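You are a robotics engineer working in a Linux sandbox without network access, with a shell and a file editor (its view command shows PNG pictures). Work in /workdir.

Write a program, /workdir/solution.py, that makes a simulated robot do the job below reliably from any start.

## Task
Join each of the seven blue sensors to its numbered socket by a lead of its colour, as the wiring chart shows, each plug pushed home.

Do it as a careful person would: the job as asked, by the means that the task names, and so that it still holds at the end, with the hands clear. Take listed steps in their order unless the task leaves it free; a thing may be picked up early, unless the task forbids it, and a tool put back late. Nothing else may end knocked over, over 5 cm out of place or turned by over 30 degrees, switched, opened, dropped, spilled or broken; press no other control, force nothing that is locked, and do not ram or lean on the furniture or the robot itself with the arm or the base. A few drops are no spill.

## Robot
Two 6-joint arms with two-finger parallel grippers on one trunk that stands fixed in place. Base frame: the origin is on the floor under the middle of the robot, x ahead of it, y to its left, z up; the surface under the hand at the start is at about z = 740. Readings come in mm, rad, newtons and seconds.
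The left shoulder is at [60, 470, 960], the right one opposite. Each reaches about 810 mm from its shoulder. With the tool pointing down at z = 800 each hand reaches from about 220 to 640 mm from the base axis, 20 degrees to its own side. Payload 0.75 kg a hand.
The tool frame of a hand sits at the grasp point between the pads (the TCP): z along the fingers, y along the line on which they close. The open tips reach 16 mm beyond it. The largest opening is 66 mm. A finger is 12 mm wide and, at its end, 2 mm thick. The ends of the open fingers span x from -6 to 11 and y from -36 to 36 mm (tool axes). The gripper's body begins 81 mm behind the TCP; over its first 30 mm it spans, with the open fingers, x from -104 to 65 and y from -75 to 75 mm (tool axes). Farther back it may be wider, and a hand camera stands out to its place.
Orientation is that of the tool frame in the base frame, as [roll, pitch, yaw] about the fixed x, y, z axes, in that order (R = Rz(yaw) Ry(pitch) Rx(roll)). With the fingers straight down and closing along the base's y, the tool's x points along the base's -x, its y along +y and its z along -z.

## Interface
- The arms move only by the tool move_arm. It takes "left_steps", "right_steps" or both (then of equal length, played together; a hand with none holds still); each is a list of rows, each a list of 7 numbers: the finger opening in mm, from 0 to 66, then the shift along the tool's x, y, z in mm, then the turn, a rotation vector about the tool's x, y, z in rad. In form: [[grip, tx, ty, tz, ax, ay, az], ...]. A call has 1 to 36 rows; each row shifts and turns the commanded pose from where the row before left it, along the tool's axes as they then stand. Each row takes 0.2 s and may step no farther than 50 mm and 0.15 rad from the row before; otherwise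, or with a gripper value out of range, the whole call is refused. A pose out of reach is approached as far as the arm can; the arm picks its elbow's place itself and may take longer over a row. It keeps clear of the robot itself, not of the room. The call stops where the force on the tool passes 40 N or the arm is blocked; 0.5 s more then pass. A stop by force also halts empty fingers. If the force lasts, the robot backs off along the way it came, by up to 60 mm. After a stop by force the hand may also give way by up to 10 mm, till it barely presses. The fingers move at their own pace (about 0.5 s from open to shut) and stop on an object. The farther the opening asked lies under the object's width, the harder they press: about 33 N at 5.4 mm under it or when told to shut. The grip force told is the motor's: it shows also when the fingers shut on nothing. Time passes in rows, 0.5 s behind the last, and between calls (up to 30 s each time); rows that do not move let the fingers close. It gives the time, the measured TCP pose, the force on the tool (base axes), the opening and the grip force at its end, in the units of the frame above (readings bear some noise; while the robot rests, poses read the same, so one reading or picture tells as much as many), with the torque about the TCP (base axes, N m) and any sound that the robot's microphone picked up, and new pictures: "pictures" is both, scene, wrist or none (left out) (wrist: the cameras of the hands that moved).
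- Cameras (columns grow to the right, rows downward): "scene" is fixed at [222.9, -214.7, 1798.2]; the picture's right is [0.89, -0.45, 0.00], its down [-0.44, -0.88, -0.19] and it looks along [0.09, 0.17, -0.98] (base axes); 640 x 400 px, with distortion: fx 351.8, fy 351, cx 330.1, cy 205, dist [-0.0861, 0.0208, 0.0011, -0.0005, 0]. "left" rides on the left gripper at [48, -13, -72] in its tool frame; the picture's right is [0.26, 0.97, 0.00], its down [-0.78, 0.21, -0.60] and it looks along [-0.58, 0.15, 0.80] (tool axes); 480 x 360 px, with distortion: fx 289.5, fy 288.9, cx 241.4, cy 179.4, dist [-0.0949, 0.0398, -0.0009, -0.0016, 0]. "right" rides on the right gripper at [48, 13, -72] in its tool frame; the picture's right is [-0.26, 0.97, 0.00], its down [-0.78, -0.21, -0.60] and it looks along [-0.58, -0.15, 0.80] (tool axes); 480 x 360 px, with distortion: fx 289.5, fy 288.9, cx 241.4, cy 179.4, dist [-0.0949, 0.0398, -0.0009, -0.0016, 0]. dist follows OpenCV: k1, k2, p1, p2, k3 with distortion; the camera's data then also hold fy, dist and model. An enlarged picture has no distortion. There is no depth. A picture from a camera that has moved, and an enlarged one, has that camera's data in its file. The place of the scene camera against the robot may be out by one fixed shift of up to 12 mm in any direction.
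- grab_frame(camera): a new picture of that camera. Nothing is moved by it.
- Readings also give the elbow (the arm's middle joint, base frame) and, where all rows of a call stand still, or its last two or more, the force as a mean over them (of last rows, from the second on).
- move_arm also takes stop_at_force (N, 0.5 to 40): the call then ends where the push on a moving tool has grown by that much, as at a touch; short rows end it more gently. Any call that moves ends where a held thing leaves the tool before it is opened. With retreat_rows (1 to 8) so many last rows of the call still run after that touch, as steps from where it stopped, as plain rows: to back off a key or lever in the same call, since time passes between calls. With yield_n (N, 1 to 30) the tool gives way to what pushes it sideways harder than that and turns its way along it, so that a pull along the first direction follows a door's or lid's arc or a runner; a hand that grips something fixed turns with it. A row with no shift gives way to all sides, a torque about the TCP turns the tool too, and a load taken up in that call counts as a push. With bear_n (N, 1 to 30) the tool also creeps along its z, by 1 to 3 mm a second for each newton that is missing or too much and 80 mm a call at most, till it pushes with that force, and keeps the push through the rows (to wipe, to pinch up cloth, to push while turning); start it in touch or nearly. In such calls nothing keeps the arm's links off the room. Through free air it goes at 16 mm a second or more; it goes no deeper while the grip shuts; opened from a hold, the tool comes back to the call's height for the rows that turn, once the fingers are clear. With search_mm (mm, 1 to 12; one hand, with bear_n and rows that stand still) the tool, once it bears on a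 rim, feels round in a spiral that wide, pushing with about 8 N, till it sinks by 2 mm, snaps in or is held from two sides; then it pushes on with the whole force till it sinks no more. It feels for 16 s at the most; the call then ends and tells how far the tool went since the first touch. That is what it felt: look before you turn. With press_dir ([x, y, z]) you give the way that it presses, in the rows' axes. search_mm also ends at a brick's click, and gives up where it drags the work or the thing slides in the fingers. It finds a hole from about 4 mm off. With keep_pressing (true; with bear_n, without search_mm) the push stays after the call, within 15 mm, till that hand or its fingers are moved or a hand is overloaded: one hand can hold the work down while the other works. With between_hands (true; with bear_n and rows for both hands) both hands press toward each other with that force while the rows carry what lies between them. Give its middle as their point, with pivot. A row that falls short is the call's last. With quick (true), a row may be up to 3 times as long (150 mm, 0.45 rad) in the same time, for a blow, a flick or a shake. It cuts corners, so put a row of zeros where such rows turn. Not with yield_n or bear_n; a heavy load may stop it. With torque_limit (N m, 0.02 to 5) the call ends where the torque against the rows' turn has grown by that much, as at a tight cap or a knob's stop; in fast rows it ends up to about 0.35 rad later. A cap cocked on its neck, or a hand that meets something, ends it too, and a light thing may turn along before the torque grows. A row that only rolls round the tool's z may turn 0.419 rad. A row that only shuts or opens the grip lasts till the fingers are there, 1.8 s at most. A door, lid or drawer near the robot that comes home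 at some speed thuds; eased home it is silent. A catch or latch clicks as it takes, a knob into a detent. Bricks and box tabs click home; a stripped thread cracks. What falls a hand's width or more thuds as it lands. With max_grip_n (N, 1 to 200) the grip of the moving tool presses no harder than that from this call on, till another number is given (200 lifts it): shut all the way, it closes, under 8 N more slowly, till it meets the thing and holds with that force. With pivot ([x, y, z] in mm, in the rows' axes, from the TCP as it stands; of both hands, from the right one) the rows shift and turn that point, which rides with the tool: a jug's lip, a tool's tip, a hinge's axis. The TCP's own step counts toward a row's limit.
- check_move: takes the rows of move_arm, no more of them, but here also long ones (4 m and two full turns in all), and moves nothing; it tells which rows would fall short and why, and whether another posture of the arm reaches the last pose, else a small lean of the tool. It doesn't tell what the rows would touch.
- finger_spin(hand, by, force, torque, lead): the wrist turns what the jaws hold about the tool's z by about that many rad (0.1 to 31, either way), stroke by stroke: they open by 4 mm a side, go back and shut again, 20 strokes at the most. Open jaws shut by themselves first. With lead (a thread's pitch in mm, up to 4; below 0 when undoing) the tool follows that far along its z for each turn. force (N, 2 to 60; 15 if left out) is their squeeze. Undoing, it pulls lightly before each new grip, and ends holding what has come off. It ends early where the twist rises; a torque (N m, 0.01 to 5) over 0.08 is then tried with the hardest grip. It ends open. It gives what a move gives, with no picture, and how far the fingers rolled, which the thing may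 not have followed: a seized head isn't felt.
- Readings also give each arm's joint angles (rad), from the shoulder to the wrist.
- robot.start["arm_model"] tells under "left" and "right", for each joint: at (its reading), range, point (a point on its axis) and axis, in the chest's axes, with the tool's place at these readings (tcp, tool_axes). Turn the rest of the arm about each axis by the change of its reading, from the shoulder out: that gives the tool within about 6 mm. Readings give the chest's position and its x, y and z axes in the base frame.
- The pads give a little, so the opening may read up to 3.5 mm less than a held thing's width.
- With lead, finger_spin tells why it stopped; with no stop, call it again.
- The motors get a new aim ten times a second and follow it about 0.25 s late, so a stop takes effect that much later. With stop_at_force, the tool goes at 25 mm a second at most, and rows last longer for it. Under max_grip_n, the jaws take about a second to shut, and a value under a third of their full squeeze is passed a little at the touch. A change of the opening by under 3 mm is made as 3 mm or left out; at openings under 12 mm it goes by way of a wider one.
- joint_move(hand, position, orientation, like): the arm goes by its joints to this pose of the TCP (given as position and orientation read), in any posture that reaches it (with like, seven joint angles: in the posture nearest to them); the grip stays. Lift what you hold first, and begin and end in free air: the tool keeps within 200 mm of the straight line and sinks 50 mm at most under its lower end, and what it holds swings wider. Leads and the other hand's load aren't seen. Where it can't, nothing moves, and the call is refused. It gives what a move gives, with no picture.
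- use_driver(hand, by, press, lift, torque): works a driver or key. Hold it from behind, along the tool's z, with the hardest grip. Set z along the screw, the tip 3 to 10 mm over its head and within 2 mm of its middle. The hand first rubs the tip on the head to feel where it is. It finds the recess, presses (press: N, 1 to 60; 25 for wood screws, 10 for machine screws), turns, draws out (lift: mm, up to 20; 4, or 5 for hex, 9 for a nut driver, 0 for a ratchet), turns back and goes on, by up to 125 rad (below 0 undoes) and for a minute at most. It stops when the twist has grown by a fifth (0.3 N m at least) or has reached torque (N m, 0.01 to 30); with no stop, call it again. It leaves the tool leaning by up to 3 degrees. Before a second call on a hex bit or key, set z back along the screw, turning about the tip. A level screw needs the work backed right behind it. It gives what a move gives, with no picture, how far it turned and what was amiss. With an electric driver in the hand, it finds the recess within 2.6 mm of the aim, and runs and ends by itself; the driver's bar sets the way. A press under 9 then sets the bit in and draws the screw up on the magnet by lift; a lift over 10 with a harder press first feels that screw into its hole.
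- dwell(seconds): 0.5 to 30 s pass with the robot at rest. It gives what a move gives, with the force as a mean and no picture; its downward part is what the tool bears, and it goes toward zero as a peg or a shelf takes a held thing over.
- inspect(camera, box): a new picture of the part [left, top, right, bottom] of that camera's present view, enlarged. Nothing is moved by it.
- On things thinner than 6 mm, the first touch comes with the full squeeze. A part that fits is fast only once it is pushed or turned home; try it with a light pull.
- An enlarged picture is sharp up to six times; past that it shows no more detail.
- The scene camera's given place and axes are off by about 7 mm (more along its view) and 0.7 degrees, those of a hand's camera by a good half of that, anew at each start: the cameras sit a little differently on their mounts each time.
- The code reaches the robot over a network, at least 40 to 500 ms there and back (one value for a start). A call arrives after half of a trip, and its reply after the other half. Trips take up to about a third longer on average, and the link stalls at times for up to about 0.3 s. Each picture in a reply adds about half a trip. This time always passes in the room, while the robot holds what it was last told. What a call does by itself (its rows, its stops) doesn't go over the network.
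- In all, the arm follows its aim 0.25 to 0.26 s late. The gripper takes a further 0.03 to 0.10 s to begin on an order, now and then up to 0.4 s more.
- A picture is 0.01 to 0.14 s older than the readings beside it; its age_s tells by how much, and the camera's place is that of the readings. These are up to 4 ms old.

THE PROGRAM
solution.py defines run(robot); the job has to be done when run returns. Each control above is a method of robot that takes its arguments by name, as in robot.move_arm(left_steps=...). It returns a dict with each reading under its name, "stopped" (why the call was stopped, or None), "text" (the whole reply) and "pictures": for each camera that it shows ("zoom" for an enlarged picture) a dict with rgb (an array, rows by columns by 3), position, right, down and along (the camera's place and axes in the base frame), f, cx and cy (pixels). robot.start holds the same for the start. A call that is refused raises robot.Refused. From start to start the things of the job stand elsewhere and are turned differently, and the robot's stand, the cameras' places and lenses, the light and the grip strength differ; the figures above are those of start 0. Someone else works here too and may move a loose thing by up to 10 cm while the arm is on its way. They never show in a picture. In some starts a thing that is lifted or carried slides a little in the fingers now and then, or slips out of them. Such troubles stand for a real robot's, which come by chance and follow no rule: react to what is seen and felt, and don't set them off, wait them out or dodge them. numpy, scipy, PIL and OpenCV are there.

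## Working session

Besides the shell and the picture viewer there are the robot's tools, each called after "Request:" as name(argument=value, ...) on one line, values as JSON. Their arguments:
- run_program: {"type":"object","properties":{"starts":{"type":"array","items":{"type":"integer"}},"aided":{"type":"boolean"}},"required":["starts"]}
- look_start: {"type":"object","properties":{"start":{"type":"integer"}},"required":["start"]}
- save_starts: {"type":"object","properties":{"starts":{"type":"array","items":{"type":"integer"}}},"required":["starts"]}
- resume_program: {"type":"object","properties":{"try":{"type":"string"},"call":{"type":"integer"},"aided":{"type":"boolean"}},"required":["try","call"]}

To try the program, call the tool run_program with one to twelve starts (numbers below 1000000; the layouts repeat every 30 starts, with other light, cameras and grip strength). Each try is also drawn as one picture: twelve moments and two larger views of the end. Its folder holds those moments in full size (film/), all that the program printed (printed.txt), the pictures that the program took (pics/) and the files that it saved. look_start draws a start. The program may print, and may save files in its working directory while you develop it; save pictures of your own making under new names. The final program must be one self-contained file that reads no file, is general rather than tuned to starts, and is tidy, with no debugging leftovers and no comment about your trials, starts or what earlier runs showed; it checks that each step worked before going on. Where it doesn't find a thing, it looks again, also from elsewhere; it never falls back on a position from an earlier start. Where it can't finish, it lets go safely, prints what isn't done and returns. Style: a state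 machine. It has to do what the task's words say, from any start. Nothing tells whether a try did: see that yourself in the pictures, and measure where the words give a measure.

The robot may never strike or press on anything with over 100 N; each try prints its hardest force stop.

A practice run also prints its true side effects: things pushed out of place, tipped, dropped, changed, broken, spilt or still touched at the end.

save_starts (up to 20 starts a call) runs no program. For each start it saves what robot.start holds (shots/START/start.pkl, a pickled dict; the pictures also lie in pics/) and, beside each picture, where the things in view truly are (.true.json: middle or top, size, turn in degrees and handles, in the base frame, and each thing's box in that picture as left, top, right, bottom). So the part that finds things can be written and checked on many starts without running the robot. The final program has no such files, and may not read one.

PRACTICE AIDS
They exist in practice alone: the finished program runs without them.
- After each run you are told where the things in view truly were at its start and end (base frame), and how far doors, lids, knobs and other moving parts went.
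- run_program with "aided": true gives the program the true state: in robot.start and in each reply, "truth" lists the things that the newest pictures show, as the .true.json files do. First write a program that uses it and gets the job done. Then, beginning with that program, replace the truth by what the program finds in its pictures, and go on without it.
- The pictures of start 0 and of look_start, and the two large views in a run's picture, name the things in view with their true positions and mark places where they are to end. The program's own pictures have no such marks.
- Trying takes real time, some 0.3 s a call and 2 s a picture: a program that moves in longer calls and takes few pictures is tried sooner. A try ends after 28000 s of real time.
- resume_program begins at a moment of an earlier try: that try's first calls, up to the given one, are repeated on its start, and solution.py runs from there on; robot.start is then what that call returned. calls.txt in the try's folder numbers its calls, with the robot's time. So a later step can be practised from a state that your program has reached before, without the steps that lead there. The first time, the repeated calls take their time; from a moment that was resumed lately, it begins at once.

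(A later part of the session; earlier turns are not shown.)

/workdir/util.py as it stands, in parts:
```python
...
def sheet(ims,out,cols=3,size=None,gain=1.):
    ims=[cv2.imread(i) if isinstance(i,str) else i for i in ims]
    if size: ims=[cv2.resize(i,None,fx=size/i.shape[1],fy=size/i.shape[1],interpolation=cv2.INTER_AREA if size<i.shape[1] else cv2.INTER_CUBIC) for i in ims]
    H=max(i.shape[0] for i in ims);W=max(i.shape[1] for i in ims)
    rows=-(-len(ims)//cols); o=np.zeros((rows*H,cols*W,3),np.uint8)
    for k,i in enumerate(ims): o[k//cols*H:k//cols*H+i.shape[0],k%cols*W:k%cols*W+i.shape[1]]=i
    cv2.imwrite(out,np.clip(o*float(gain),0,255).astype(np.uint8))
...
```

Request:
run_program(starts=[86,87,88,89,90,91,92,93,94,95,96,97])

```text
start 86: the program ran to its end; ended at 1347 s after 766 calls; force stops 0; side effects: io yellow lead0 a on the floor; io yellow lead0 b on the floor; picture: runs/048_start86/film.png
truly, at the start (base frame, mm): yellow sensor lead middle [348.0, 380.0, 749.0]; yellow plug middle [277.0, 293.0, 748.0], turned -31.0 degrees; yellow plug middle [308.0, 274.0, 747.0], turned -16.0 degrees; yellow sensor lead middle [315.0, -219.0, 743.0]; yellow plug middle [303.0, -104.0, 747.0], turned 175.0 degrees; yellow plug middle [343.0, -107.0, 747.0], turned -3.0 degrees; orange sensor lead middle [400.0, 350.0, 744.0]; orange plug middle [375.0, 237.0, 747.0], turned 176.0 degrees; orange plug middle [422.0, 235.0, 747.0], turned -180.0 degrees; black sensor lead middle [460.0, -348.0, 743.0]; black plug middle [402.0, -247.0, 747.0], turned -161.0 degrees; black plug middle [440.0, -234.0, 747.0], turned 21.0 degrees; orange sensor lead middle [467.0, 356.0, 743.0]; orange plug middle [455.0, 238.0, 747.0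], turned -2.0 degrees; orange plug middle [494.0, 246.0, 747.0], turned -176.0 degrees; black sensor lead middle [598.0, 340.0, 743.0]
truly, at the end (base frame, mm): yellow plug middle [222.0, 285.0, 7.0], turned 20.0 degrees; yellow sensor lead middle [487.0, 136.0, 908.0]; yellow plug middle [535.0, 88.0, 811.0], turned 54.0 degrees; yellow plug middle [419.0, 132.0, 797.0], turned 93.0 degrees; orange sensor lead middle [506.0, -123.0, 831.0]; orange plug middle [419.0, -132.0, 797.0], turned 104.0 degrees; orange plug middle [535.0, -44.0, 811.0], turned 72.0 degrees; black sensor lead middle [508.0, 6.0, 873.0]; black plug middle [535.0, -88.0, 811.0], turned 89.0 degrees; black plug middle [420.0, 0.0, 797.0], turned 73.0 degrees; orange sensor lead middle [503.0, -45.0, 883.0]; orange plug middle [535.0, 44.0, 811.0], turned -83.0 degrees; orange plug middle [420.0, -44.0, 797.0], turned -75.0 degrees; black sensor lead middle [462.0, -5.0, 861.0]; black plug middle [535.0, 0.0, 811.0], turned -86.0 degrees; black plug middle [420.0, 88.0, 797.0], turned -75.0 degrees
choose_lead: no lead of the next colour is within reach
choose_lead: no lead of the next colour is within reach
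choose_lead: no lead of the next colour is within reach
Not done: the leads of the sensors [1] from the left
done [4, 5, 3, 6, 2, 1] t1347#766 1565

start 87: the program ran to its end; ended at 1763 s after 842 calls; force stops 0; side effects: none; picture: runs/048_start87/film.png
truly, at the start (base frame, mm): yellow sensor lead middle [314.0, 388.0, 743.0]; yellow plug middle [273.0, 279.0, 747.0], turned -11.0 degrees; yellow plug middle [312.0, 272.0, 747.0], turned -14.0 degrees; yellow sensor lead middle [310.0, -306.0, 743.0]; yellow plug middle [272.0, -196.0, 747.0], turned -172.0 degrees; yellow plug middle [312.0, -190.0, 747.0], turned 10.0 degrees; orange sensor lead middle [291.0, 302.0, 750.0]; orange plug middle [291.0, 188.0, 747.0], turned 11.0 degrees; orange plug middle [330.0, 196.0, 747.0], turned 11.0 degrees; black sensor lead middle [446.0, -341.0, 744.0]; black plug middle [411.0, -229.0, 747.0], turned -172.0 degrees; black plug middle [442.0, -228.0, 747.0], turned -169.0 degrees; orange sensor lead middle [412.0, 393.0, 743.0]; orange plug middle [443.0, 281.0, 747.0], turned 24.0 degrees; orange plug middle [479.0, 298.0, 747.0], turned -154.0 degrees; black sensor lead middle [630.0, 324.0, 743.0]
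truly, at the end (base frame, mm): yellow sensor lead middle [482.0, 171.0, 851.0]; yellow plug middle [420.0, 133.0, 797.0], turned 114.0 degrees; yellow plug middle [534.0, 90.0, 811.0], turned -102.0 degrees; yellow sensor lead middle [458.0, -126.0, 905.0]; yellow plug middle [419.0, -88.0, 797.0], turned -108.0 degrees; yellow plug middle [535.0, -132.0, 811.0], turned 98.0 degrees; orange sensor lead middle [460.0, 0.0, 908.0]; orange plug middle [420.0, -44.0, 797.0], turned 77.0 degrees; orange plug middle [535.0, 44.0, 811.0], turned -89.0 degrees; black sensor lead middle [506.0, 4.0, 879.0]; black plug middle [535.0, -88.0, 811.0], turned 73.0 degrees; black plug middle [420.0, 0.0, 797.0], turned 34.0 degrees; orange sensor lead middle [509.0, -133.0, 853.0]; orange plug middle [535.0, -45.0, 811.0], turned -44.0 degrees; orange plug middle [419.0, -132.0, 797.0], turned -103.0 degrees; black sensor lead middle [463.0, -10.0, 860.0]
take_hanging: the hanging plug isn't seen at rest
take_hanging: the hanging plug isn't seen at rest
done [4, 3, 2, 1, 0, 5, 6] t1763#842 1918

start 88: the program ran to its end; ended at 1426 s after 824 calls; force stops 0; side effects: none; picture: runs/048_start88/film.png
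truly, at the start (base frame, mm): yellow sensor lead middle [283.0, 165.0, 743.0]; yellow plug middle [277.0, 49.0, 747.0], turned 6.0 degrees; yellow plug middle [316.0, 54.0, 747.0], turned -172.0 degrees; yellow sensor lead middle [293.0, -368.0, 743.0]; yellow plug middle [274.0, -253.0, 747.0], turned 179.0 degrees; yellow plug middle [314.0, -254.0, 747.0], turned 0.0 degrees; orange sensor lead middle [383.0, 287.0, 743.0]; orange plug middle [360.0, 173.0, 747.0], turned -2.0 degrees; orange plug middle [400.0, 172.0, 747.0], turned 180.0 degrees; black sensor lead middle [472.0, -436.0, 743.0]; black plug middle [436.0, -325.0, 747.0], turned -172.0 degrees; black plug middle [475.0, -319.0, 747.0], turned 9.0 degrees; orange sensor lead middle [443.0, 237.0, 743.0]; orange plug middle [438.0, 121.0, 747.0], turned 7.0 degrees; orange plug middle [478.0, 126.0, 747.0], turned -171.0 degrees; black sensor lead middle [519.0, 271.0, 743.0]
truly, at the end (base frame, mm): yellow sensor lead middle [475.0, 0.0, 912.0]; yellow plug middle [535.0, -12.0, 811.0], turned -43.0 degrees; yellow plug middle [420.0, 32.0, 797.0], turned -106.0 degrees; yellow sensor lead middle [454.0, -236.0, 896.0]; yellow plug middle [419.0, -188.0, 797.0], turned -130.0 degrees; yellow plug middle [535.0, -232.0, 811.0], turned 77.0 degrees; orange sensor lead middle [515.0, -132.0, 830.0]; orange plug middle [420.0, -145.0, 797.0], turned 81.0 degrees; orange plug middle [535.0, -56.0, 811.0], turned 134.0 degrees; black sensor lead middle [459.0, -151.0, 905.0]; black plug middle [420.0, -100.0, 797.0], turned -109.0 degrees; black plug middle [535.0, -188.0, 811.0], turned 85.0 degrees; orange sensor lead middle [514.0, -244.0, 869.0]; orange plug middle [535.0, -146.0, 812.0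], turned -35.0 degrees; orange plug middle [421.0, -233.0, 797.0], turned -105.0 degrees; black sensor lead middle [477.0, -57.0, 910.0]
done [0, 1, 2, 3, 4, 5, 6] t1426#824 1578

start 89: the program ran to its end; ended at 1113 s after 624 calls; force stops 0; side effects: none; picture: runs/048_start89/film.png
truly, at the start (base frame, mm): yellow sensor lead middle [309.0, 271.0, 743.0]; yellow plug middle [289.0, 157.0, 747.0], turned -1.0 degrees; yellow plug middle [329.0, 157.0, 747.0], turned -179.0 degrees; yellow sensor lead middle [296.0, -341.0, 743.0]; yellow plug middle [306.0, -225.0, 747.0], turned 164.0 degrees; yellow plug middle [344.0, -236.0, 747.0], turned -14.0 degrees; orange sensor lead middle [370.0, 309.0, 743.0]; orange plug middle [372.0, 194.0, 747.0], turned 10.0 degrees; orange plug middle [411.0, 201.0, 747.0], turned -168.0 degrees; black sensor lead middle [425.0, -379.0, 743.0]; black plug middle [415.0, -263.0, 747.0], turned 174.0 degrees; black plug middle [455.0, -266.0, 747.0], turned -4.0 degrees; orange sensor lead middle [468.0, 301.0, 743.0]; orange plug middle [457.0, 185.0, 747.0], turned 3.0 degrees; orange plug middle [497.0, 189.0, 747.0], turned -175.0 degrees; black sensor lead middle [591.0, 310.0, 743.0]
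truly, at the end (base frame, mm): yellow sensor lead middle [484.0, 27.0, 908.0]; yellow plug middle [419.0, -6.0, 797.0], turned 92.0 degrees; yellow plug middle [535.0, 82.0, 811.0], turned -85.0 degrees; yellow sensor lead middle [296.0, -341.0, 743.0]; yellow plug middle [306.0, -225.0, 747.0], turned 164.0 degrees; yellow plug middle [344.0, -236.0, 747.0], turned -14.0 degrees; orange sensor lead middle [485.0, -158.0, 908.0]; orange plug middle [535.0, -94.0, 811.0], turned -49.0 degrees; orange plug middle [419.0, -182.0, 797.0], turned -103.0 degrees; black sensor lead middle [425.0, -379.0, 743.0]; black plug middle [415.0, -263.0, 747.0], turned 174.0 degrees; black plug middle [455.0, -266.0, 747.0], turned -4.0 degrees; orange sensor lead middle [511.0, -89.0, 836.0]; orange plug middle [420.0, -95.0, 797.0], turned 93.0 degrees; orange plug middle [535.0, -6.0, 811.0], turned 125.0 degrees; black sensor lead middle [483.0, 10.0, 907.0]
choose_lead: no lead of the next colour is within reach
choose_lead: no lead of the next colour is within reach
choose_lead: no lead of the next colour is within reach
Not done: the leads of the sensors [6, 7] from the left
done [1, 2, 3, 4, 0] t1112#624 1292

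start 90: the program ran to its end; ended at 1451 s after 800 calls; force stops 0; side effects: none; picture: runs/048_start90/film.png
truly, at the start (base frame, mm): yellow sensor lead middle [324.0, 121.0, 743.0]; yellow plug middle [277.0, 15.0, 747.0], turned -15.0 degrees; yellow plug middle [316.0, 5.0, 747.0], turned 167.0 degrees; yellow sensor lead middle [401.0, -426.0, 743.0]; yellow plug middle [343.0, -329.0, 747.0], turned -152.0 degrees; yellow plug middle [378.0, -310.0, 747.0], turned 28.0 degrees; orange sensor lead middle [298.0, 254.0, 743.0]; orange plug middle [273.0, 141.0, 747.0], turned -4.0 degrees; orange plug middle [313.0, 139.0, 747.0], turned 178.0 degrees; black sensor lead middle [471.0, -478.0, 743.0]; black plug middle [412.0, -378.0, 747.0], turned -160.0 degrees; black plug middle [449.0, -364.0, 747.0], turned 21.0 degrees; orange sensor lead middle [400.0, 263.0, 743.0]; orange plug middle [450.0, 159.0, 747.0], turned 35.0 degrees; orange plug middle [483.0, 183.0, 747.0], turned -143.0 degrees; black sensor lead middle [570.0, 229.0, 743.0]
truly, at the end (base frame, mm): yellow sensor lead middle [475.0, -211.0, 912.0]; yellow plug middle [535.0, -232.0, 811.0], turned -22.0 degrees; yellow plug middle [419.0, -188.0, 797.0], turned -138.0 degrees; yellow sensor lead middle [477.0, -20.0, 911.0]; yellow plug middle [420.0, -56.0, 797.0], turned -92.0 degrees; yellow plug middle [535.0, 32.0, 811.0], turned -127.0 degrees; orange sensor lead middle [513.0, -243.0, 863.0]; orange plug middle [420.0, -233.0, 797.0], turned 89.0 degrees; orange plug middle [535.0, -145.0, 812.0], turned 127.0 degrees; black sensor lead middle [501.0, -104.0, 891.0]; black plug middle [535.0, -188.0, 811.0], turned 84.0 degrees; black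 plug middle [419.0, -100.0, 797.0], turned 71.0 degrees; orange sensor lead middle [507.0, -158.0, 849.0]; orange plug middle [420.0, -145.0, 798.0], turned 76.0 degrees; orange plug middle [535.0, -57.0, 812.0], turned 131.0 degrees; black sensor lead middle [479.0, -43.0, 909.0]
done [2, 3, 1, 0, 4, 5, 6] t1450#800 1601

start 91: the program ran to its end; ended at 1758 s after 854 calls; force stops 0; side effects: none; picture: runs/048_start91/film.png
truly, at the start (base frame, mm): yellow sensor lead middle [326.0, 270.0, 743.0]; yellow plug middle [331.0, 154.0, 747.0], turned 11.0 degrees; yellow plug middle [370.0, 163.0, 747.0], turned -167.0 degrees; yellow sensor lead middle [425.0, -481.0, 743.0]; yellow plug middle [383.0, -373.0, 747.0], turned -170.0 degrees; yellow plug middle [422.0, -365.0, 747.0], turned 12.0 degrees; orange sensor lead middle [449.0, 247.0, 743.0]; orange plug middle [422.0, 130.0, 747.0], turned -152.0 degrees; orange plug middle [461.0, 136.0, 747.0], turned 174.0 degrees; black sensor lead middle [513.0, -461.0, 743.0]; black plug middle [465.0, -355.0, 747.0], turned -166.0 degrees; black plug middle [504.0, -345.0, 747.0], turned 15.0 degrees; orange sensor lead middle [564.0, 286.0, 745.0]; orange plug middle [538.0, 171.0, 747.0], turned 163.0 degrees; orange plug middle [561.0, 181.0, 749.0], turned 143.0 degrees; black sensor lead middle [640.0, 269.0, 743.0]
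truly, at the end (base frame, mm): yellow sensor lead middle [525.0, -211.0, 913.0]; yellow plug middle [585.0, -232.0, 811.0], turned -23.0 degrees; yellow plug middle [469.0, -188.0, 797.0], turned -136.0 degrees; yellow sensor lead middle [534.0, -24.0, 909.0]; yellow plug middle [585.0, 32.0, 811.0], turned 34.0 degrees; yellow plug middle [469.0, -56.0, 797.0], turned 99.0 degrees; orange sensor lead middle [567.0, -155.0, 853.0]; orange plug middle [471.0, -145.0, 797.0], turned 79.0 degrees; orange plug middle [585.0, -57.0, 812.0], turned 136.0 degrees; black sensor lead middle [495.0, -93.0, 843.0]; black plug middle [470.0, -12.0, 797.0], turned -104.0 degrees; black plug middle [585.0, -100.0, 811.0], turned 83.0 degrees; orange sensor lead middle [507.0, -138.0, 847.0]; orange plug middle [470.0, -232.0, 797.0], turned -41.0 degrees; orange plug middle [585.0, -144.0, 811.0], turned -113.0 degrees; black sensor lead middle [535.0, -126.0, 907.0]
done [2, 3, 1, 0, 4, 5, 6] t1757#854 1764

start 92: the program ran to its end; ended at 1641 s after 846 calls; force stops 1, the hardest at 40 N; side effects: none; picture: runs/048_start92/film.png
truly, at the start (base frame, mm): yellow sensor lead middle [333.0, 215.0, 743.0]; yellow plug middle [283.0, 111.0, 747.0], turned -17.0 degrees; yellow plug middle [321.0, 100.0, 747.0], turned 166.0 degrees; yellow sensor lead middle [314.0, -480.0, 743.0]; yellow plug middle [338.0, -366.0, 747.0], turned 157.0 degrees; yellow plug middle [375.0, -381.0, 747.0], turned -21.0 degrees; orange sensor lead middle [396.0, 284.0, 743.0]; orange plug middle [380.0, 169.0, 747.0], turned -2.0 degrees; orange plug middle [420.0, 171.0, 747.0], turned -176.0 degrees; black sensor lead middle [441.0, -441.0, 743.0]; black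 plug middle [430.0, -326.0, 747.0], turned 175.0 degrees; black plug middle [470.0, -329.0, 747.0], turned -3.0 degrees; orange sensor lead middle [435.0, 270.0, 746.0]; orange plug middle [473.0, 160.0, 747.0], turned -153.0 degrees; orange plug middle [505.0, 180.0, 747.0], turned -154.0 degrees; black sensor lead middle [526.0, 296.0, 743.0]
truly, at the end (base frame, mm): yellow sensor lead middle [475.0, -213.0, 914.0]; yellow plug middle [419.0, -188.0, 798.0], turned 48.0 degrees; yellow plug middle [535.0, -232.0, 811.0], turned 133.0 degrees; yellow sensor lead middle [482.0, -11.0, 911.0]; yellow plug middle [535.0, 32.0, 811.0], turned 54.0 degrees; yellow plug middle [420.0, -56.0, 797.0], turned 91.0 degrees; orange sensor lead middle [502.0, -166.0, 859.0]; orange plug middle [535.0, -57.0, 813.0], turned -57.0 degrees; orange plug middle [420.0, -145.0, 798.0], turned -101.0 degrees; black sensor lead middle [506.0, -4.0, 872.0]; black plug middle [535.0, -99.0, 811.0], turned 84.0 degrees; black plug middle [420.0, -12.0, 797.0], turned 88.0 degrees; orange sensor lead middle [338.0, -138.0, 789.0]; orange plug middle [420.0, -232.0, 798.0], turned 80.0 degrees; orange plug middle [358.0, -60.0, 748.0], turned 85.0 degrees; black sensor lead middle [496.0, -116.0, 897.0]
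plug_sensor: the arm was stopped (stopped in row 4 (right hand): the force on the tool passed its limit at 40 N (the readings are from after the stop); the commanded pose is now the measured one)
done [2, 3, 4, 1, 5, 6, 0] t1640#846 1684

start 93: the program ran to its end; ended at 1276 s after 767 calls; force stops 0; side effects: none; picture: runs/048_start93/film.png
truly, at the start (base frame, mm): yellow sensor lead middle [251.0, 197.0, 742.0]; yellow plug middle [286.0, 87.0, 747.0], turned 28.0 degrees; yellow plug middle [321.0, 106.0, 747.0], turned 28.0 degrees; yellow sensor lead middle [244.0, -327.0, 741.0]; yellow plug middle [289.0, -220.0, 747.0], turned -34.0 degrees; yellow plug middle [322.0, -242.0, 747.0], turned -34.0 degrees; orange sensor lead middle [370.0, 271.0, 743.0]; orange plug middle [376.0, 155.0, 747.0], turned 12.0 degrees; orange plug middle [415.0, 164.0, 747.0], turned -166.0 degrees; black sensor lead middle [447.0, -485.0, 743.0]; black plug middle [423.0, -371.0, 747.0], turned -179.0 degrees; black plug middle [463.0, -370.0, 747.0], turned 3.0 degrees; orange sensor lead middle [481.0, 235.0, 743.0]; orange plug middle [463.0, 122.0, 747.0], turned -1.0 degrees; orange plug middle [500.0, 121.0, 747.0], turned -176.0 degrees; black sensor lead middle [564.0, 298.0, 743.0]
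truly, at the end (base frame, mm): yellow sensor lead middle [468.0, -228.0, 910.0]; yellow plug middle [535.0, -232.0, 811.0], turned -54.0 degrees; yellow plug middle [419.0, -188.0, 797.0], turned -108.0 degrees; yellow sensor lead middle [487.0, -25.0, 908.0]; yellow plug middle [534.0, 32.0, 811.0], turned 30.0 degrees; yellow plug middle [419.0, -56.0, 797.0], turned 111.0 degrees; orange sensor lead middle [512.0, -248.0, 865.0]; orange plug middle [535.0, -146.0, 812.0], turned -35.0 degrees; orange plug middle [420.0, -233.0, 797.0], turned -130.0 degrees; black sensor lead middle [503.0, -102.0, 888.0]; black plug middle [535.0, -188.0, 811.0], turned 85.0 degrees; black plug middle [420.0, -100.0, 797.0], turned 73.0 degrees; orange sensor lead middle [513.0, -157.0, 860.0]; orange plug middle [535.0, -57.0, 812.0], turned -34.0 degrees; orange plug middle [420.0, -145.0, 797.0], turned -123.0 degrees; black sensor lead middle [485.0, -39.0, 907.0]
done [2, 3, 4, 5, 1, 6, 0] t1276#767 1366

start 94: the program ran to its end; ended at 1427 s after 760 calls; force stops 0; side effects: none; picture: runs/048_start94/film.png
truly, at the start (base frame, mm): yellow sensor lead middle [332.0, 199.0, 745.0]; yellow plug middle [311.0, 88.0, 747.0], turned -3.0 degrees; yellow plug middle [351.0, 86.0, 747.0], turned 177.0 degrees; yellow sensor lead middle [243.0, -283.0, 741.0]; yellow plug middle [282.0, -173.0, 747.0], turned -30.0 degrees; yellow plug middle [316.0, -194.0, 747.0], turned -31.0 degrees; orange sensor lead middle [300.0, 277.0, 743.0]; orange plug middle [313.0, 162.0, 747.0], turned 12.0 degrees; orange plug middle [352.0, 173.0, 747.0], turned 15.0 degrees; black sensor lead middle [387.0, -450.0, 743.0]; black plug middle [361.0,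 -337.0, 747.0], turned -178.0 degrees; black plug middle [401.0, -335.0, 747.0], turned 4.0 degrees; orange sensor lead middle [460.0, 327.0, 743.0]; orange plug middle [449.0, 212.0, 747.0], turned 4.0 degrees; orange plug middle [489.0, 215.0, 747.0], turned -175.0 degrees; black sensor lead middle [561.0, 323.0, 743.0]
truly, at the end (base frame, mm): yellow sensor lead middle [476.0, 26.0, 911.0]; yellow plug middle [419.0, -5.0, 797.0], turned 79.0 degrees; yellow plug middle [535.0, 82.0, 811.0], turned -81.0 degrees; yellow sensor lead middle [467.0, -147.0, 911.0]; yellow plug middle [419.0, -138.0, 797.0], turned -119.0 degrees; yellow plug middle [535.0, -182.0, 811.0], turned 110.0 degrees; orange sensor lead middle [511.0, -194.0, 866.0]; orange plug middle [535.0, -95.0, 812.0], turned -49.0 degrees; orange plug middle [420.0, -183.0, 797.0], turned -102.0 degrees; black sensor lead middle [449.0, -128.0, 864.0]; black plug middle [419.0, -50.0, 797.0], turned -121.0 degrees; black plug middle [535.0, -138.0, 811.0], turned 77.0 degrees; orange sensor lead middle [512.0, -92.0, 835.0]; orange plug middle [420.0, -95.0, 797.0], turned 79.0 degrees; orange plug middle [535.0, -6.0, 811.0], turned 135.0 degrees; black sensor lead middle [484.0, 3.0, 907.0]
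done [2, 1, 3, 0, 4, 5, 6] t1427#760 1507

start 95: the program ran to its end; ended at 1479 s after 799 calls; force stops 0; side effects: none; picture: runs/048_start95/film.png
truly, at the start (base frame, mm): yellow sensor lead middle [268.0, 257.0, 743.0]; yellow plug middle [252.0, 142.0, 747.0], turned -9.0 degrees; yellow plug middle [292.0, 144.0, 747.0], turned -165.0 degrees; yellow sensor lead middle [319.0, -331.0, 745.0]; yellow plug middle [257.0, -232.0, 747.0], turned -161.0 degrees; yellow plug middle [295.0, -219.0, 747.0], turned 19.0 degrees; orange sensor lead middle [288.0, 154.0, 747.0]; orange plug middle [233.0, 62.0, 747.0], turned 18.0 degrees; orange plug middle [271.0, 75.0, 747.0], turned -161.0 degrees; black sensor lead middle [345.0, -427.0, 743.0]; black plug middle [322.0, -313.0, 747.0], turned -179.0 degrees; black plug middle [362.0, -312.0, 747.0], turned 4.0 degrees; orange sensor lead middle [441.0, 249.0, 743.0]; orange plug middle [407.0, 138.0, 747.0], turned -8.0 degrees; orange plug middle [446.0, 133.0, 747.0], turned 174.0 degrees; black sensor lead middle [538.0, 224.0, 743.0]
truly, at the end (base frame, mm): yellow sensor lead middle [421.0, -223.0, 912.0]; yellow plug middle [485.0, -232.0, 811.0], turned -46.0 degrees; yellow plug middle [369.0, -188.0, 797.0], turned -130.0 degrees; yellow sensor lead middle [439.0, -32.0, 906.0]; yellow plug middle [485.0, 32.0, 811.0], turned 17.0 degrees; yellow plug middle [370.0, -56.0, 797.0], turned 139.0 degrees; orange sensor lead middle [442.0, -155.0, 890.0]; orange plug middle [369.0, -232.0, 797.0], turned 102.0 degrees; orange plug middle [484.0, -144.0, 811.0], turned 142.0 degrees; black sensor lead middle [447.0, -106.0, 895.0]; black plug middle [485.0, -188.0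, 811.0], turned 89.0 degrees; black plug middle [370.0, -100.0, 797.0], turned 80.0 degrees; orange sensor lead middle [453.0, -156.0, 846.0]; orange plug middle [370.0, -145.0, 798.0], turned 77.0 degrees; orange plug middle [485.0, -57.0, 813.0], turned 127.0 degrees; black sensor lead middle [433.0, -40.0, 908.0]
done [2, 3, 1, 0, 4, 5, 6] t1478#799 1674

start 96: the program ran to its end; ended at 1686 s after 972 calls; force stops 0; side effects: none; picture: runs/048_start96/film.png
truly, at the start (base frame, mm): yellow sensor lead middle [314.0, 244.0, 743.0]; yellow plug middle [301.0, 123.0, 747.0], turned -1.0 degrees; yellow plug middle [354.0, 138.0, 747.0], turned -171.0 degrees; yellow sensor lead middle [360.0, -339.0, 743.0]; yellow plug middle [294.0, -246.0, 747.0], turned -150.0 degrees; yellow plug middle [328.0, -226.0, 747.0], turned 31.0 degrees; orange sensor lead middle [393.0, 237.0, 743.0]; orange plug middle [375.0, 124.0, 747.0], turned 4.0 degrees; orange plug middle [416.0, 121.0, 747.0], turned -179.0 degrees; black sensor lead middle [458.0, -470.0, 743.0]; black plug middle [405.0, -367.0, 747.0], turned -163.0 degrees; black plug middle [443.0, -355.0, 747.0], turned 18.0 degrees; orange sensor lead middle [456.0, 260.0, 743.0]; orange plug middle [453.0, 144.0, 747.0], turned 7.0 degrees; orange plug middle [492.0, 149.0, 747.0], turned -171.0 degrees; black sensor lead middle [579.0, 261.0, 743.0]
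truly, at the end (base frame, mm): yellow sensor lead middle [474.0, -211.0, 913.0]; yellow plug middle [535.0, -232.0, 811.0], turned -23.0 degrees; yellow plug middle [419.0, -188.0, 797.0], turned -136.0 degrees; yellow sensor lead middle [458.0, 44.0, 865.0]; yellow plug middle [535.0, 32.0, 811.0], turned 46.0 degrees; yellow plug middle [420.0, -56.0, 797.0], turned 105.0 degrees; orange sensor lead middle [513.0, -155.0, 841.0]; orange plug middle [535.0, -57.0, 812.0], turned -36.0 degrees; orange plug middle [420.0, -145.0, 797.0], turned -105.0 degrees; black sensor lead middle [506.0, -16.0, 853.0]; black plug middle [535.0, -100.0, 811.0], turned 82.0 degrees; black plug middle [420.0, -12.0, 797.0], turned 79.0 degrees; orange sensor lead middle [513.0, -230.0, 843.0]; orange plug middle [420.0, -233.0, 797.0], turned 89.0 degrees; orange plug middle [535.0, -144.0, 811.0], turned 129.0 degrees; black sensor lead middle [484.0, -127.0, 908.0]
plug_sensor: the arm was stopped (stopped in row 2 (right hand): the held thing left the tool; the commanded pose is now the measured one)
take_hanging: the hanging plug isn't seen at rest
take_hanging: the right hand doesn't hold the lead
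done [2, 1, 3, 4, 0, 5, 6] t1686#972 1743

start 97: the program ran to its end; ended at 993 s after 534 calls; force stops 0; side effects: io yellow lead0 b on the floor; picture: runs/048_start97/film.png
truly, at the start (base frame, mm): yellow sensor lead middle [312.0, 288.0, 745.0]; yellow plug middle [273.0, 178.0, 747.0], turned 167.0 degrees; yellow plug middle [312.0, 174.0, 748.0], turned 161.0 degrees; yellow sensor lead middle [413.0, -432.0, 744.0]; yellow plug middle [340.0, -342.0, 747.0], turned -150.0 degrees; yellow plug middle [371.0, -324.0, 747.0], turned -151.0 degrees; orange sensor lead middle [304.0, 201.0, 743.0]; orange plug middle [308.0, 85.0, 747.0], turned 10.0 degrees; orange plug middle [348.0, 94.0, 747.0], turned -167.0 degrees; black sensor lead middle [453.0, -438.0, 744.0]; black plug middle [437.0, -322.0, 748.0], turned -164.0 degrees; black plug middle [477.0, -324.0, 747.0], turned 178.0 degrees; orange sensor lead middle [526.0, 272.0, 744.0]; orange plug middle [451.0, 184.0, 747.0], turned 150.0 degrees; orange plug middle [485.0, 164.0, 747.0], turned 150.0 degrees; black sensor lead middle [553.0, 266.0, 747.0]
truly, at the end (base frame, mm): yellow sensor lead middle [159.0, 184.0, 27.0]; yellow sensor lead middle [477.0, 35.0, 905.0]; yellow plug middle [420.0, 32.0, 797.0], turned -117.0 degrees; yellow plug middle [535.0, -13.0, 811.0], turned 74.0 degrees; orange sensor lead middle [507.0, -145.0, 832.0]; orange plug middle [535.0, -56.0, 811.0], turned -110.0 degrees; orange plug middle [419.0, -144.0, 797.0], turned -40.0 degrees; black sensor lead middle [323.0, -310.0, 745.0]; black plug middle [433.0, -284.0, 747.0], turned -99.0 degrees; black plug middle [436.0, -309.0, 749.0], turned 153.0 degrees; orange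 sensor lead middle [512.0, -51.0, 838.0]; orange plug middle [582.0, -101.0, 762.0], turned 45.0 degrees; orange plug middle [583.0, -73.0, 762.0], turned 50.0 degrees; black sensor lead middle [487.0, -42.0, 891.0]; black plug middle [420.0, -12.0, 797.0], turned 19.0 degrees; black plug middle [535.0, -100.0, 811.0], turned -108.0 degrees
choose_lead: no lead of the next colour is within reach
choose_lead: no lead of the next colour is within reach
choose_lead: no lead of the next colour is within reach
Not done: the leads of the sensors [5, 6, 7] from the left
done [0, 1, 2, 3] t992#534 1366
```

```bash
cd /workdir && ./sm2 048; grep "^survey\|^leads" runs/048_start89/log.txt | cut -c1-130 | sed -n '1,2p;9,14p'; for s in 86 97; do grep "^survey\|^leads\|^CHOSE" runs/048_start$s/log.txt | cut -c1-90 | grep -v "^survey" | head -13; done
```

```text
048/86: s4 {t123#63 move_arm None ['heard: thud']} 19,19, s5 R19,16, s3 19,16, s6 19,16, s2 2p16,19, s1 16,16,
   !choose_lead#682 no lead of the next colour is within 
   !choose_lead#711 no lead of the next colour is within 
   !choose_lead#738 no lead of the next colour is within GIVEUP 
048/87: s4 19,16, s3 19,16, s2 16,16, s1 16,16, s0 16,16, s5 
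   !take_hanging#568 the hanging plug isn't seen at rest  
   !take_hanging#597 the hanging plug isn't seen at rest  LAY  s5 2p19,16, s6 19,16,
048/88: s0 19,19, s1 20,2p19, s2 20,19, s3 19,19, s4 19,19, s5 RR2p19,16, s6 16,19,
048/89: s1 19,19, s2 16,16, s3 19,16, s4 2p19,16, s0 16,19,
   !choose_lead#549 no lead of the next colour is within 
   !choose_lead#575 no lead of the next colour is within 
   !choose_lead#599 no lead of the next colour is within GIVEUP 
048/90: s2 19,16, s3 20,16, s1 19,19, s0 19,19, s4 16,20, s5 19,16, s6 19,2p19,
048/91: s2 19,19, s3 19,19, s1 19,19, s0 RR2p19,20, s4(c5) 19,20, s5 19,RR2p16, s6 19,2p19,
048/92: s2 19,20, s3 19,16, s4 16,R16, s1 19,16, s5 RR
   !plug_sensor#498 the arm was stopped  {t1078#552 move_arm None ['heard: pop']} 2p19,16, s6 16,23, s0 20,19,
048/93: s2 19,16, s3 19,19, s4 19,2p20, s5 19,16, s1 19,19, s6 19,16, s0 19,19,
048/94: s2 20,16, s1 16,19, s3 20,16, s0 19,19, s4 20,3p16, s5 20,19, s6 19,19,
048/95: s2 19,16, s3 19,19, s1 19,19, s0 19,19, s4 19,2p19, s5 RR2p19,19, s6 19,16,
048/96: s1 
   !plug_sensor#76 the arm was stopped  
   !take_hanging#103 the hanging plug isn't seen at rest  
   !take_hanging#137 the right hand doesn't hold the lead LAY  s2 2p20,3p16, s1 19,16, s3 16,16, s4 20,2p16, s0 19,19, s5 20,16, s6 20,2p19,
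048/97: s0 20,16, s1(c12) 19,19, s2(c10) {t465#261 move_arm None ['heard: thud, thud']} 19,19, s3 19,16,
   !choose_lead#450 no lead of the next colour is within 
   !choose_lead#479 no lead of the next colour is within 
   !choose_lead#506 no lead of the next colour is within GIVEUP 
leads b2 y2 o2 y2 b2 y2 o2
survey 0.0 s001 y0.86 y0.85 o0.81 o0.81 o0.80 o0.80 y0.77 y0.76 y0.70 y0.69 b0.68 b0.67 b0.59 b0.48 b0.34
leads y2 y2
survey 0.2 s084 y0.87 y0.86 y0.77 y0.76 b0.46
leads y2
survey inf s102 y0.77 y0.75 y0.47 b0.46
leads
survey inf s103 
leads b2 y2 o2 o2 y2 b2 y2
CHOSE 4 right 0.0 left 66.0 orange [372.9 215.3 747.2] [80.0 0.00 0.00]
leads y2 o2 b2 b2 y2
CHOSE 5 right 0.0 right 31.0 black [396.5 -218.4 747.2] [55.0 0.00 0.00]
leads y2 b2 o2 y2
CHOSE 3 left 0.0 left 31.0 black [544.6 216.2 747.2] [55.0 0.00 0.00]
leads y2 y2 o2
CHOSE 6 right 0.0 right 31.0 yellow [559.7 -211.9 747.2] [55.0 0.00 0.00]
leads o2 y2
CHOSE 2 left 0.0 left 31.0 orange [459.0 218.3 747.2] [55.0 0.00 0.00]
leads y2
CHOSE 1 left 0.0 right 66.0 yellow [348.3 -77.9 747.2] [80.0 0.00 0.00]
leads
leads b2<o1 y2 o2<y4 o2<b1 y2 y2<b1 b2<y1
CHOSE 0 right 4.0 right 31.0 yellow [523.4 -301.0 747.2] [55.0 0.00 0.00]
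leads b2<y1 y2 o2<b1 y2<b1 o2<y4 b2<o1
CHOSE 1 right 12.0 right 31.0 yellow [353.5 -293.2 747.2] [55.0 0.00 0.00]
leads b1<o1 y2 o2<b1 y1 o2<y4
CHOSE 2 right 10.0 left 66.0 orange [351.4 78.8 747.2] [80.0 0.00 0.00]
leads o2<b1 b2<o1
CHOSE 3 right 2.0 left 66.0 black [538.0 134.9 747.2] [80.0 0.00 0.00]
leads y1
leads
leads
leads
leads
```

```bash
cd /workdir && cat src/d_survey.py
```

```text
# ---------------------------------------------------------------- the leads on the bench

CABLE_LENGTH = 370.0


def stitch(views, points):
    """The colours that a set of pictures shows at these points, and where they show any."""
    margin, colours = np.zeros(points.shape[:-1]), np.zeros(points.shape, np.uint8)
    for view in views:
        pixels = view.project(points)
        inward = np.minimum(pixels, view.size - 1 - pixels).min(-1)
        better = inward > margin
        if better.any():
            colours[better], margin[better] = sample(view.rgb, pixels[better]), inward[better]
    return colours, margin > 0


class Survey:
    """A plan of the bench at 1 px/mm (columns along x, rows along y) from pictures taken at one
    place, and the plugs that lie on it. It serves as a view itself."""

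    def __init__(self, views, low, high):
        self.p, self.low = views[0].p, np.array(low, float)
        x, y = np.meshgrid(np.arange(low[0], high[0]), np.arange(low[1], high[1]))
        points = np.dstack([x, y, np.full(x.shape, PLUG_LEVEL)])
        self.rgb, self.seen = stitch(views, points)
        self.size = np.array(x.shape[::-1])
        if self.seen.mean() < 0.01:
            raise Setback("the bench isn't in view")
        light = np.median(self.rgb[self.seen], axis=0)
        self.rgb[~self.seen] = light
        shade = cv2.medianBlur(cv2.cvtColor(self.rgb, cv2.COLOR_RGB2GRAY), 61).astype(np.float32) + 1
        self.finder = PlugFinder(self, light, 1.0, shade / np.median(shade[self.seen]))
        self.plugs = self.find_plugs(points)

    inside = View.inside

    def project(self, points):
        d = np.asarray(points) - self.p
        return self.p[:2] - self.low + d[..., :2] * (PLUG_LEVEL - self.p[2]) / d[..., 2:]

    def share(self, colour, points):
        return sample(self.finder.maps[colour], points[..., :2] - self.low)

    def find_plugs(self, points):
        found, axes = [], [heading(a) for a in np.arange(36) * np.pi / 18]
        for colour in COLOURS:
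            solid = cv2.blur(self.finder.maps[colour], (9, 9))[::3, ::3] > 0.7
            for rough in self.finder.best(colour, points[::3, ::3][solid], axes, 30):
                near = lattice(rough.at(31.0), np.eye(3)[:2], (4, 4), (1, 1))
                found += self.finder.best(colour, near, [rot(2, a) @ rough.axis for a in np.linspace(-0.2, 0.2, 7)])
        plugs = []
        for plug in sorted(found, key=lambda p: -p.score):
            if plug.score < 0.33 or any(np.linalg.norm(plug.at(25.0) - p.at(25.0)) < 13 for p in plugs):
                continue
            plug.cable = self.trace(plug)
            across = unit(np.gradient(plug.cable, axis=0))[:, ::-1] * [7, -7]
            beside = np.minimum(*(self.share(plug.colour, plug.cable + s * across) for s in (-1, 1)))
            if (self.share(plug.colour, plug.cable) - beside)[:30].mean() > 1.15 - plug.score:
                plugs.append(plug)
        return plugs

    def leads(self, plugs):
        """These plugs, grouped by the cables that join them."""
        def apart(a, b):
            return np.linalg.norm(a.cable[-14:] - b.at(PLUG_END)[:2], axis=1).min()

        pairs = sorted(((min(apart(a, b), apart(b, a)), a, b) for a, b in itertools.combinations(plugs, 2)
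                        if a.colour == b.colour), key=lambda pair: pair[0])
        leads, single = [], list(plugs)
        for gap, a, b in pairs:
            if gap < 25 and a in single and b in single:
                leads.append((a, b))
                single = [plug for plug in single if plug not in (a, b)]
        return leads + [(plug,) for plug in single if plug.score > 0.55 or not leads]

    def crossings(self, top, under):
        """At how many places one lead lies across another."""
        def course(lead):
            ways = [np.vstack([plug.at(np.arange(0.0, PLUG_END, 5))[:, :2], plug.cable[:len(plug.cable) // len(lead)]])
                    for plug in lead]
            return np.vstack([ndimage.zoom(way, (5, 1), order=1)[::step] for way, step in zip(ways, (1, -1))])

        if top[0].colour == under[0].colour:
            return 0
        way = course(under)
        covered = np.linalg.norm(way[:, None] - course(top), axis=2).min(1) < 4
        covered &= self.share(top[0].colour, way) > 0.6
        covered[np.r_[:12, -12:0]] &= top[0].colour != "black"
        return ndimage.label(ndimage.binary_closing(covered, np.ones(5)))[1]

    def strands(self, plug):
        """Points along all plugs and cables but this plug and the start of its cable."""
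        ways = [np.vstack([other.at(np.arange(0.0, PLUG_END, 5))[:, :2], other.cable[:50]])
                for other in self.plugs if other is not plug and other.score > 0.5]
        return np.vstack(ways + [plug.cable[14:]])

    def trace(self, plug):
        """Points 5 mm apart along the cable that leaves a plug (a beam search on its colour)."""
        ridge = self.finder.maps[plug.colour]
        ridge = cv2.GaussianBlur(ridge, (0, 0), 1.0) - 0.5 * cv2.blur(ridge, (11, 11))
        paths = plug.at(PLUG_END)[None, None, :2]
        angles, scores = np.array([np.arctan2(plug.axis[1], plug.axis[0])]), np.zeros(1)
        bends = np.linspace(-0.5, 0.5, 11)
        for _ in range(int(CABLE_LENGTH / 5)):
            new = (angles[:, None] + bends).ravel()
            before = np.repeat(np.arange(len(angles)), len(bends))
            ends = paths[before, -1] + 5 * np.stack([np.cos(new), np.sin(new)], 1)
            gain = np.minimum(sample(ridge, ends - self.low), 0.5) - 2.0 * np.tile(bends, len(angles)) ** 2
            if paths.shape[1] > 8:
                gain -= 0.5 * (np.linalg.norm(paths[before, :-6] - ends[:, None], axis=2).min(1) < 3)
            order = np.argsort(-(scores[before] + gain))
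            cells = np.c_[np.round(ends / 1.5), np.round(new / 0.15)][order]
            keep = order[np.sort(np.unique(cells, axis=0, return_index=True)[1])[:120]]
            paths = np.concatenate([paths[before[keep]], ends[keep, None]], 1)
            angles, scores = new[keep], (scores[before] + gain)[keep]
        return paths[0]
```

```bash
cd /workdir && grep "^survey" runs/048_start97/log.txt | cut -c1-22 | head -4 | tr '\n' ' '; cat > sv.py <<'E'
from dev import *
# sv.py RUN S:n,n ...  survey pictures
import os
ims=[]
for a in sys.argv[2:]:
    s,ns=a.split(':')
    for n in ns.split(','):
        f=sorted(glob.glob(f'runs/{sys.argv[1]}_start{s}/s[0-9]*.jpg'))[int(n)]
        im=cv2.imread(f)[40:-20,40:-40]; k=float(os.environ.get('K',.62)); im=cv2.resize(im,None,fx=k,fy=k,interpolation=cv2.INTER_AREA); cv2.putText(im,f'{s} {f[-8:-4]}',(4,16),0,.5,(0,255,0),2); ims.append(im)
sheet(ims,'v/a.png',int(os.environ.get('C',3))); print('ok')
E
python3 sv.py 048 89:5 86:0,1 97:0,1,2
```

```text
survey 4.0 s001 y0.89  survey 12.0 s021 y0.89 survey 10.0 s041 y0.89 survey 2.0 s062 o0.83  ok
```

View /workdir/v/a.png

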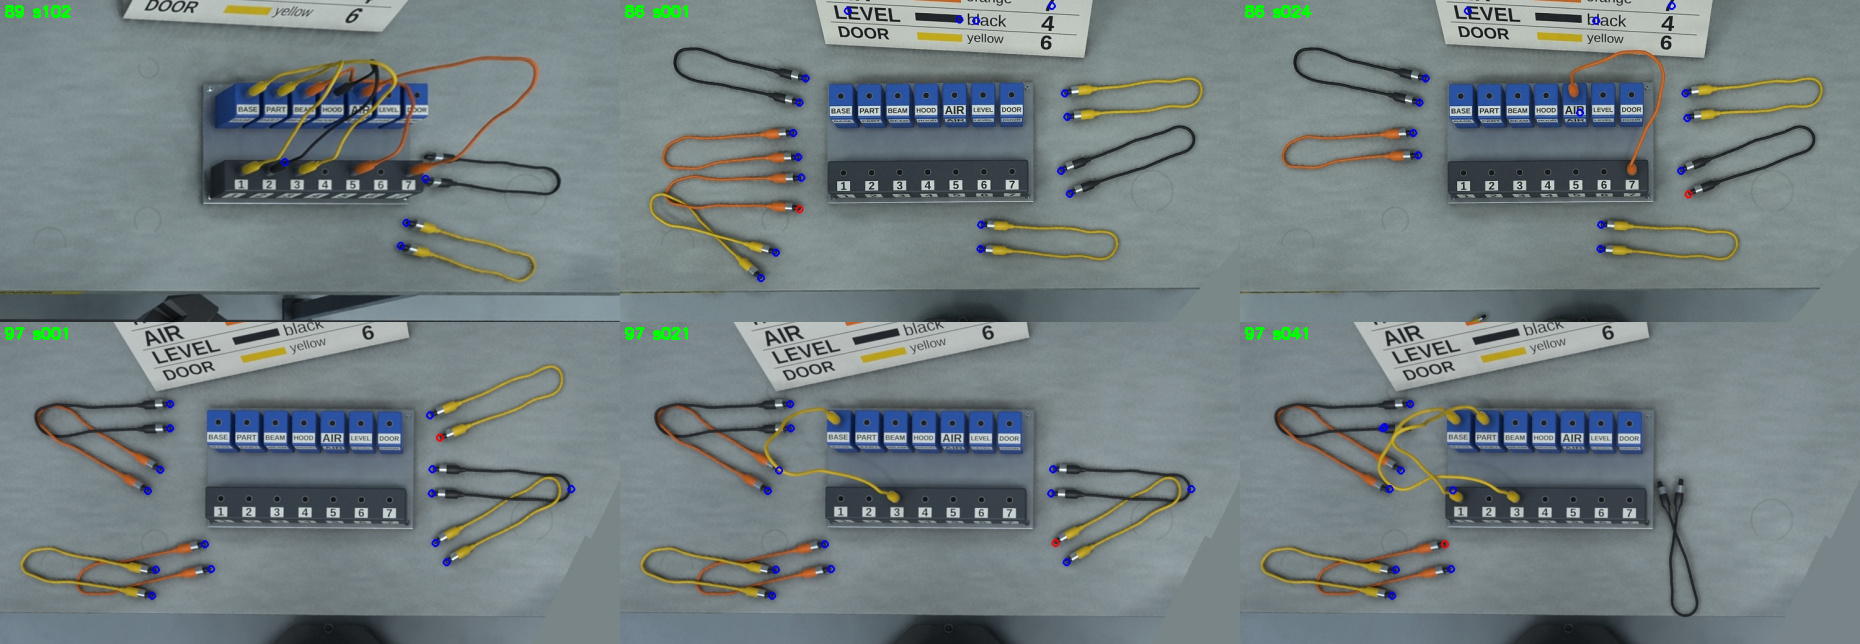

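```bash
cd /workdir && cat > t30.py <<'E'
from dev import *
ims=[]
for L in map(int,sys.argv[1].split(',')):
    ds=[d for d in sorted(glob.glob('runs/04[5-9]_start*')) if int(d.split('start')[1])%30==L] or [d for d in sorted(glob.glob('runs/038_start*')) if int(d.split('start')[1])%30==L]
    im=cv2.imread(sorted(glob.glob(ds[-1]+'/s[0-9]*.jpg'))[0])[20:,50:-50]
    im=np.hstack([im[:,:370],im[:,-370:]]); k=.52; im=cv2.resize(im,None,fx=k,fy=k,interpolation=cv2.INTER_AREA); cv2.putText(im,f'{L}',(170,16),0,.6,(0,255,0),2); ims.append(im)
sheet(ims,'v/a.png',5); print('ok')
E
python3 t30.py 0,1,2,3,4,5,6,8,9,10,11,12,13,14,15,16,17,18,19,20,21,22,23,24,25
```

```text
ok
```

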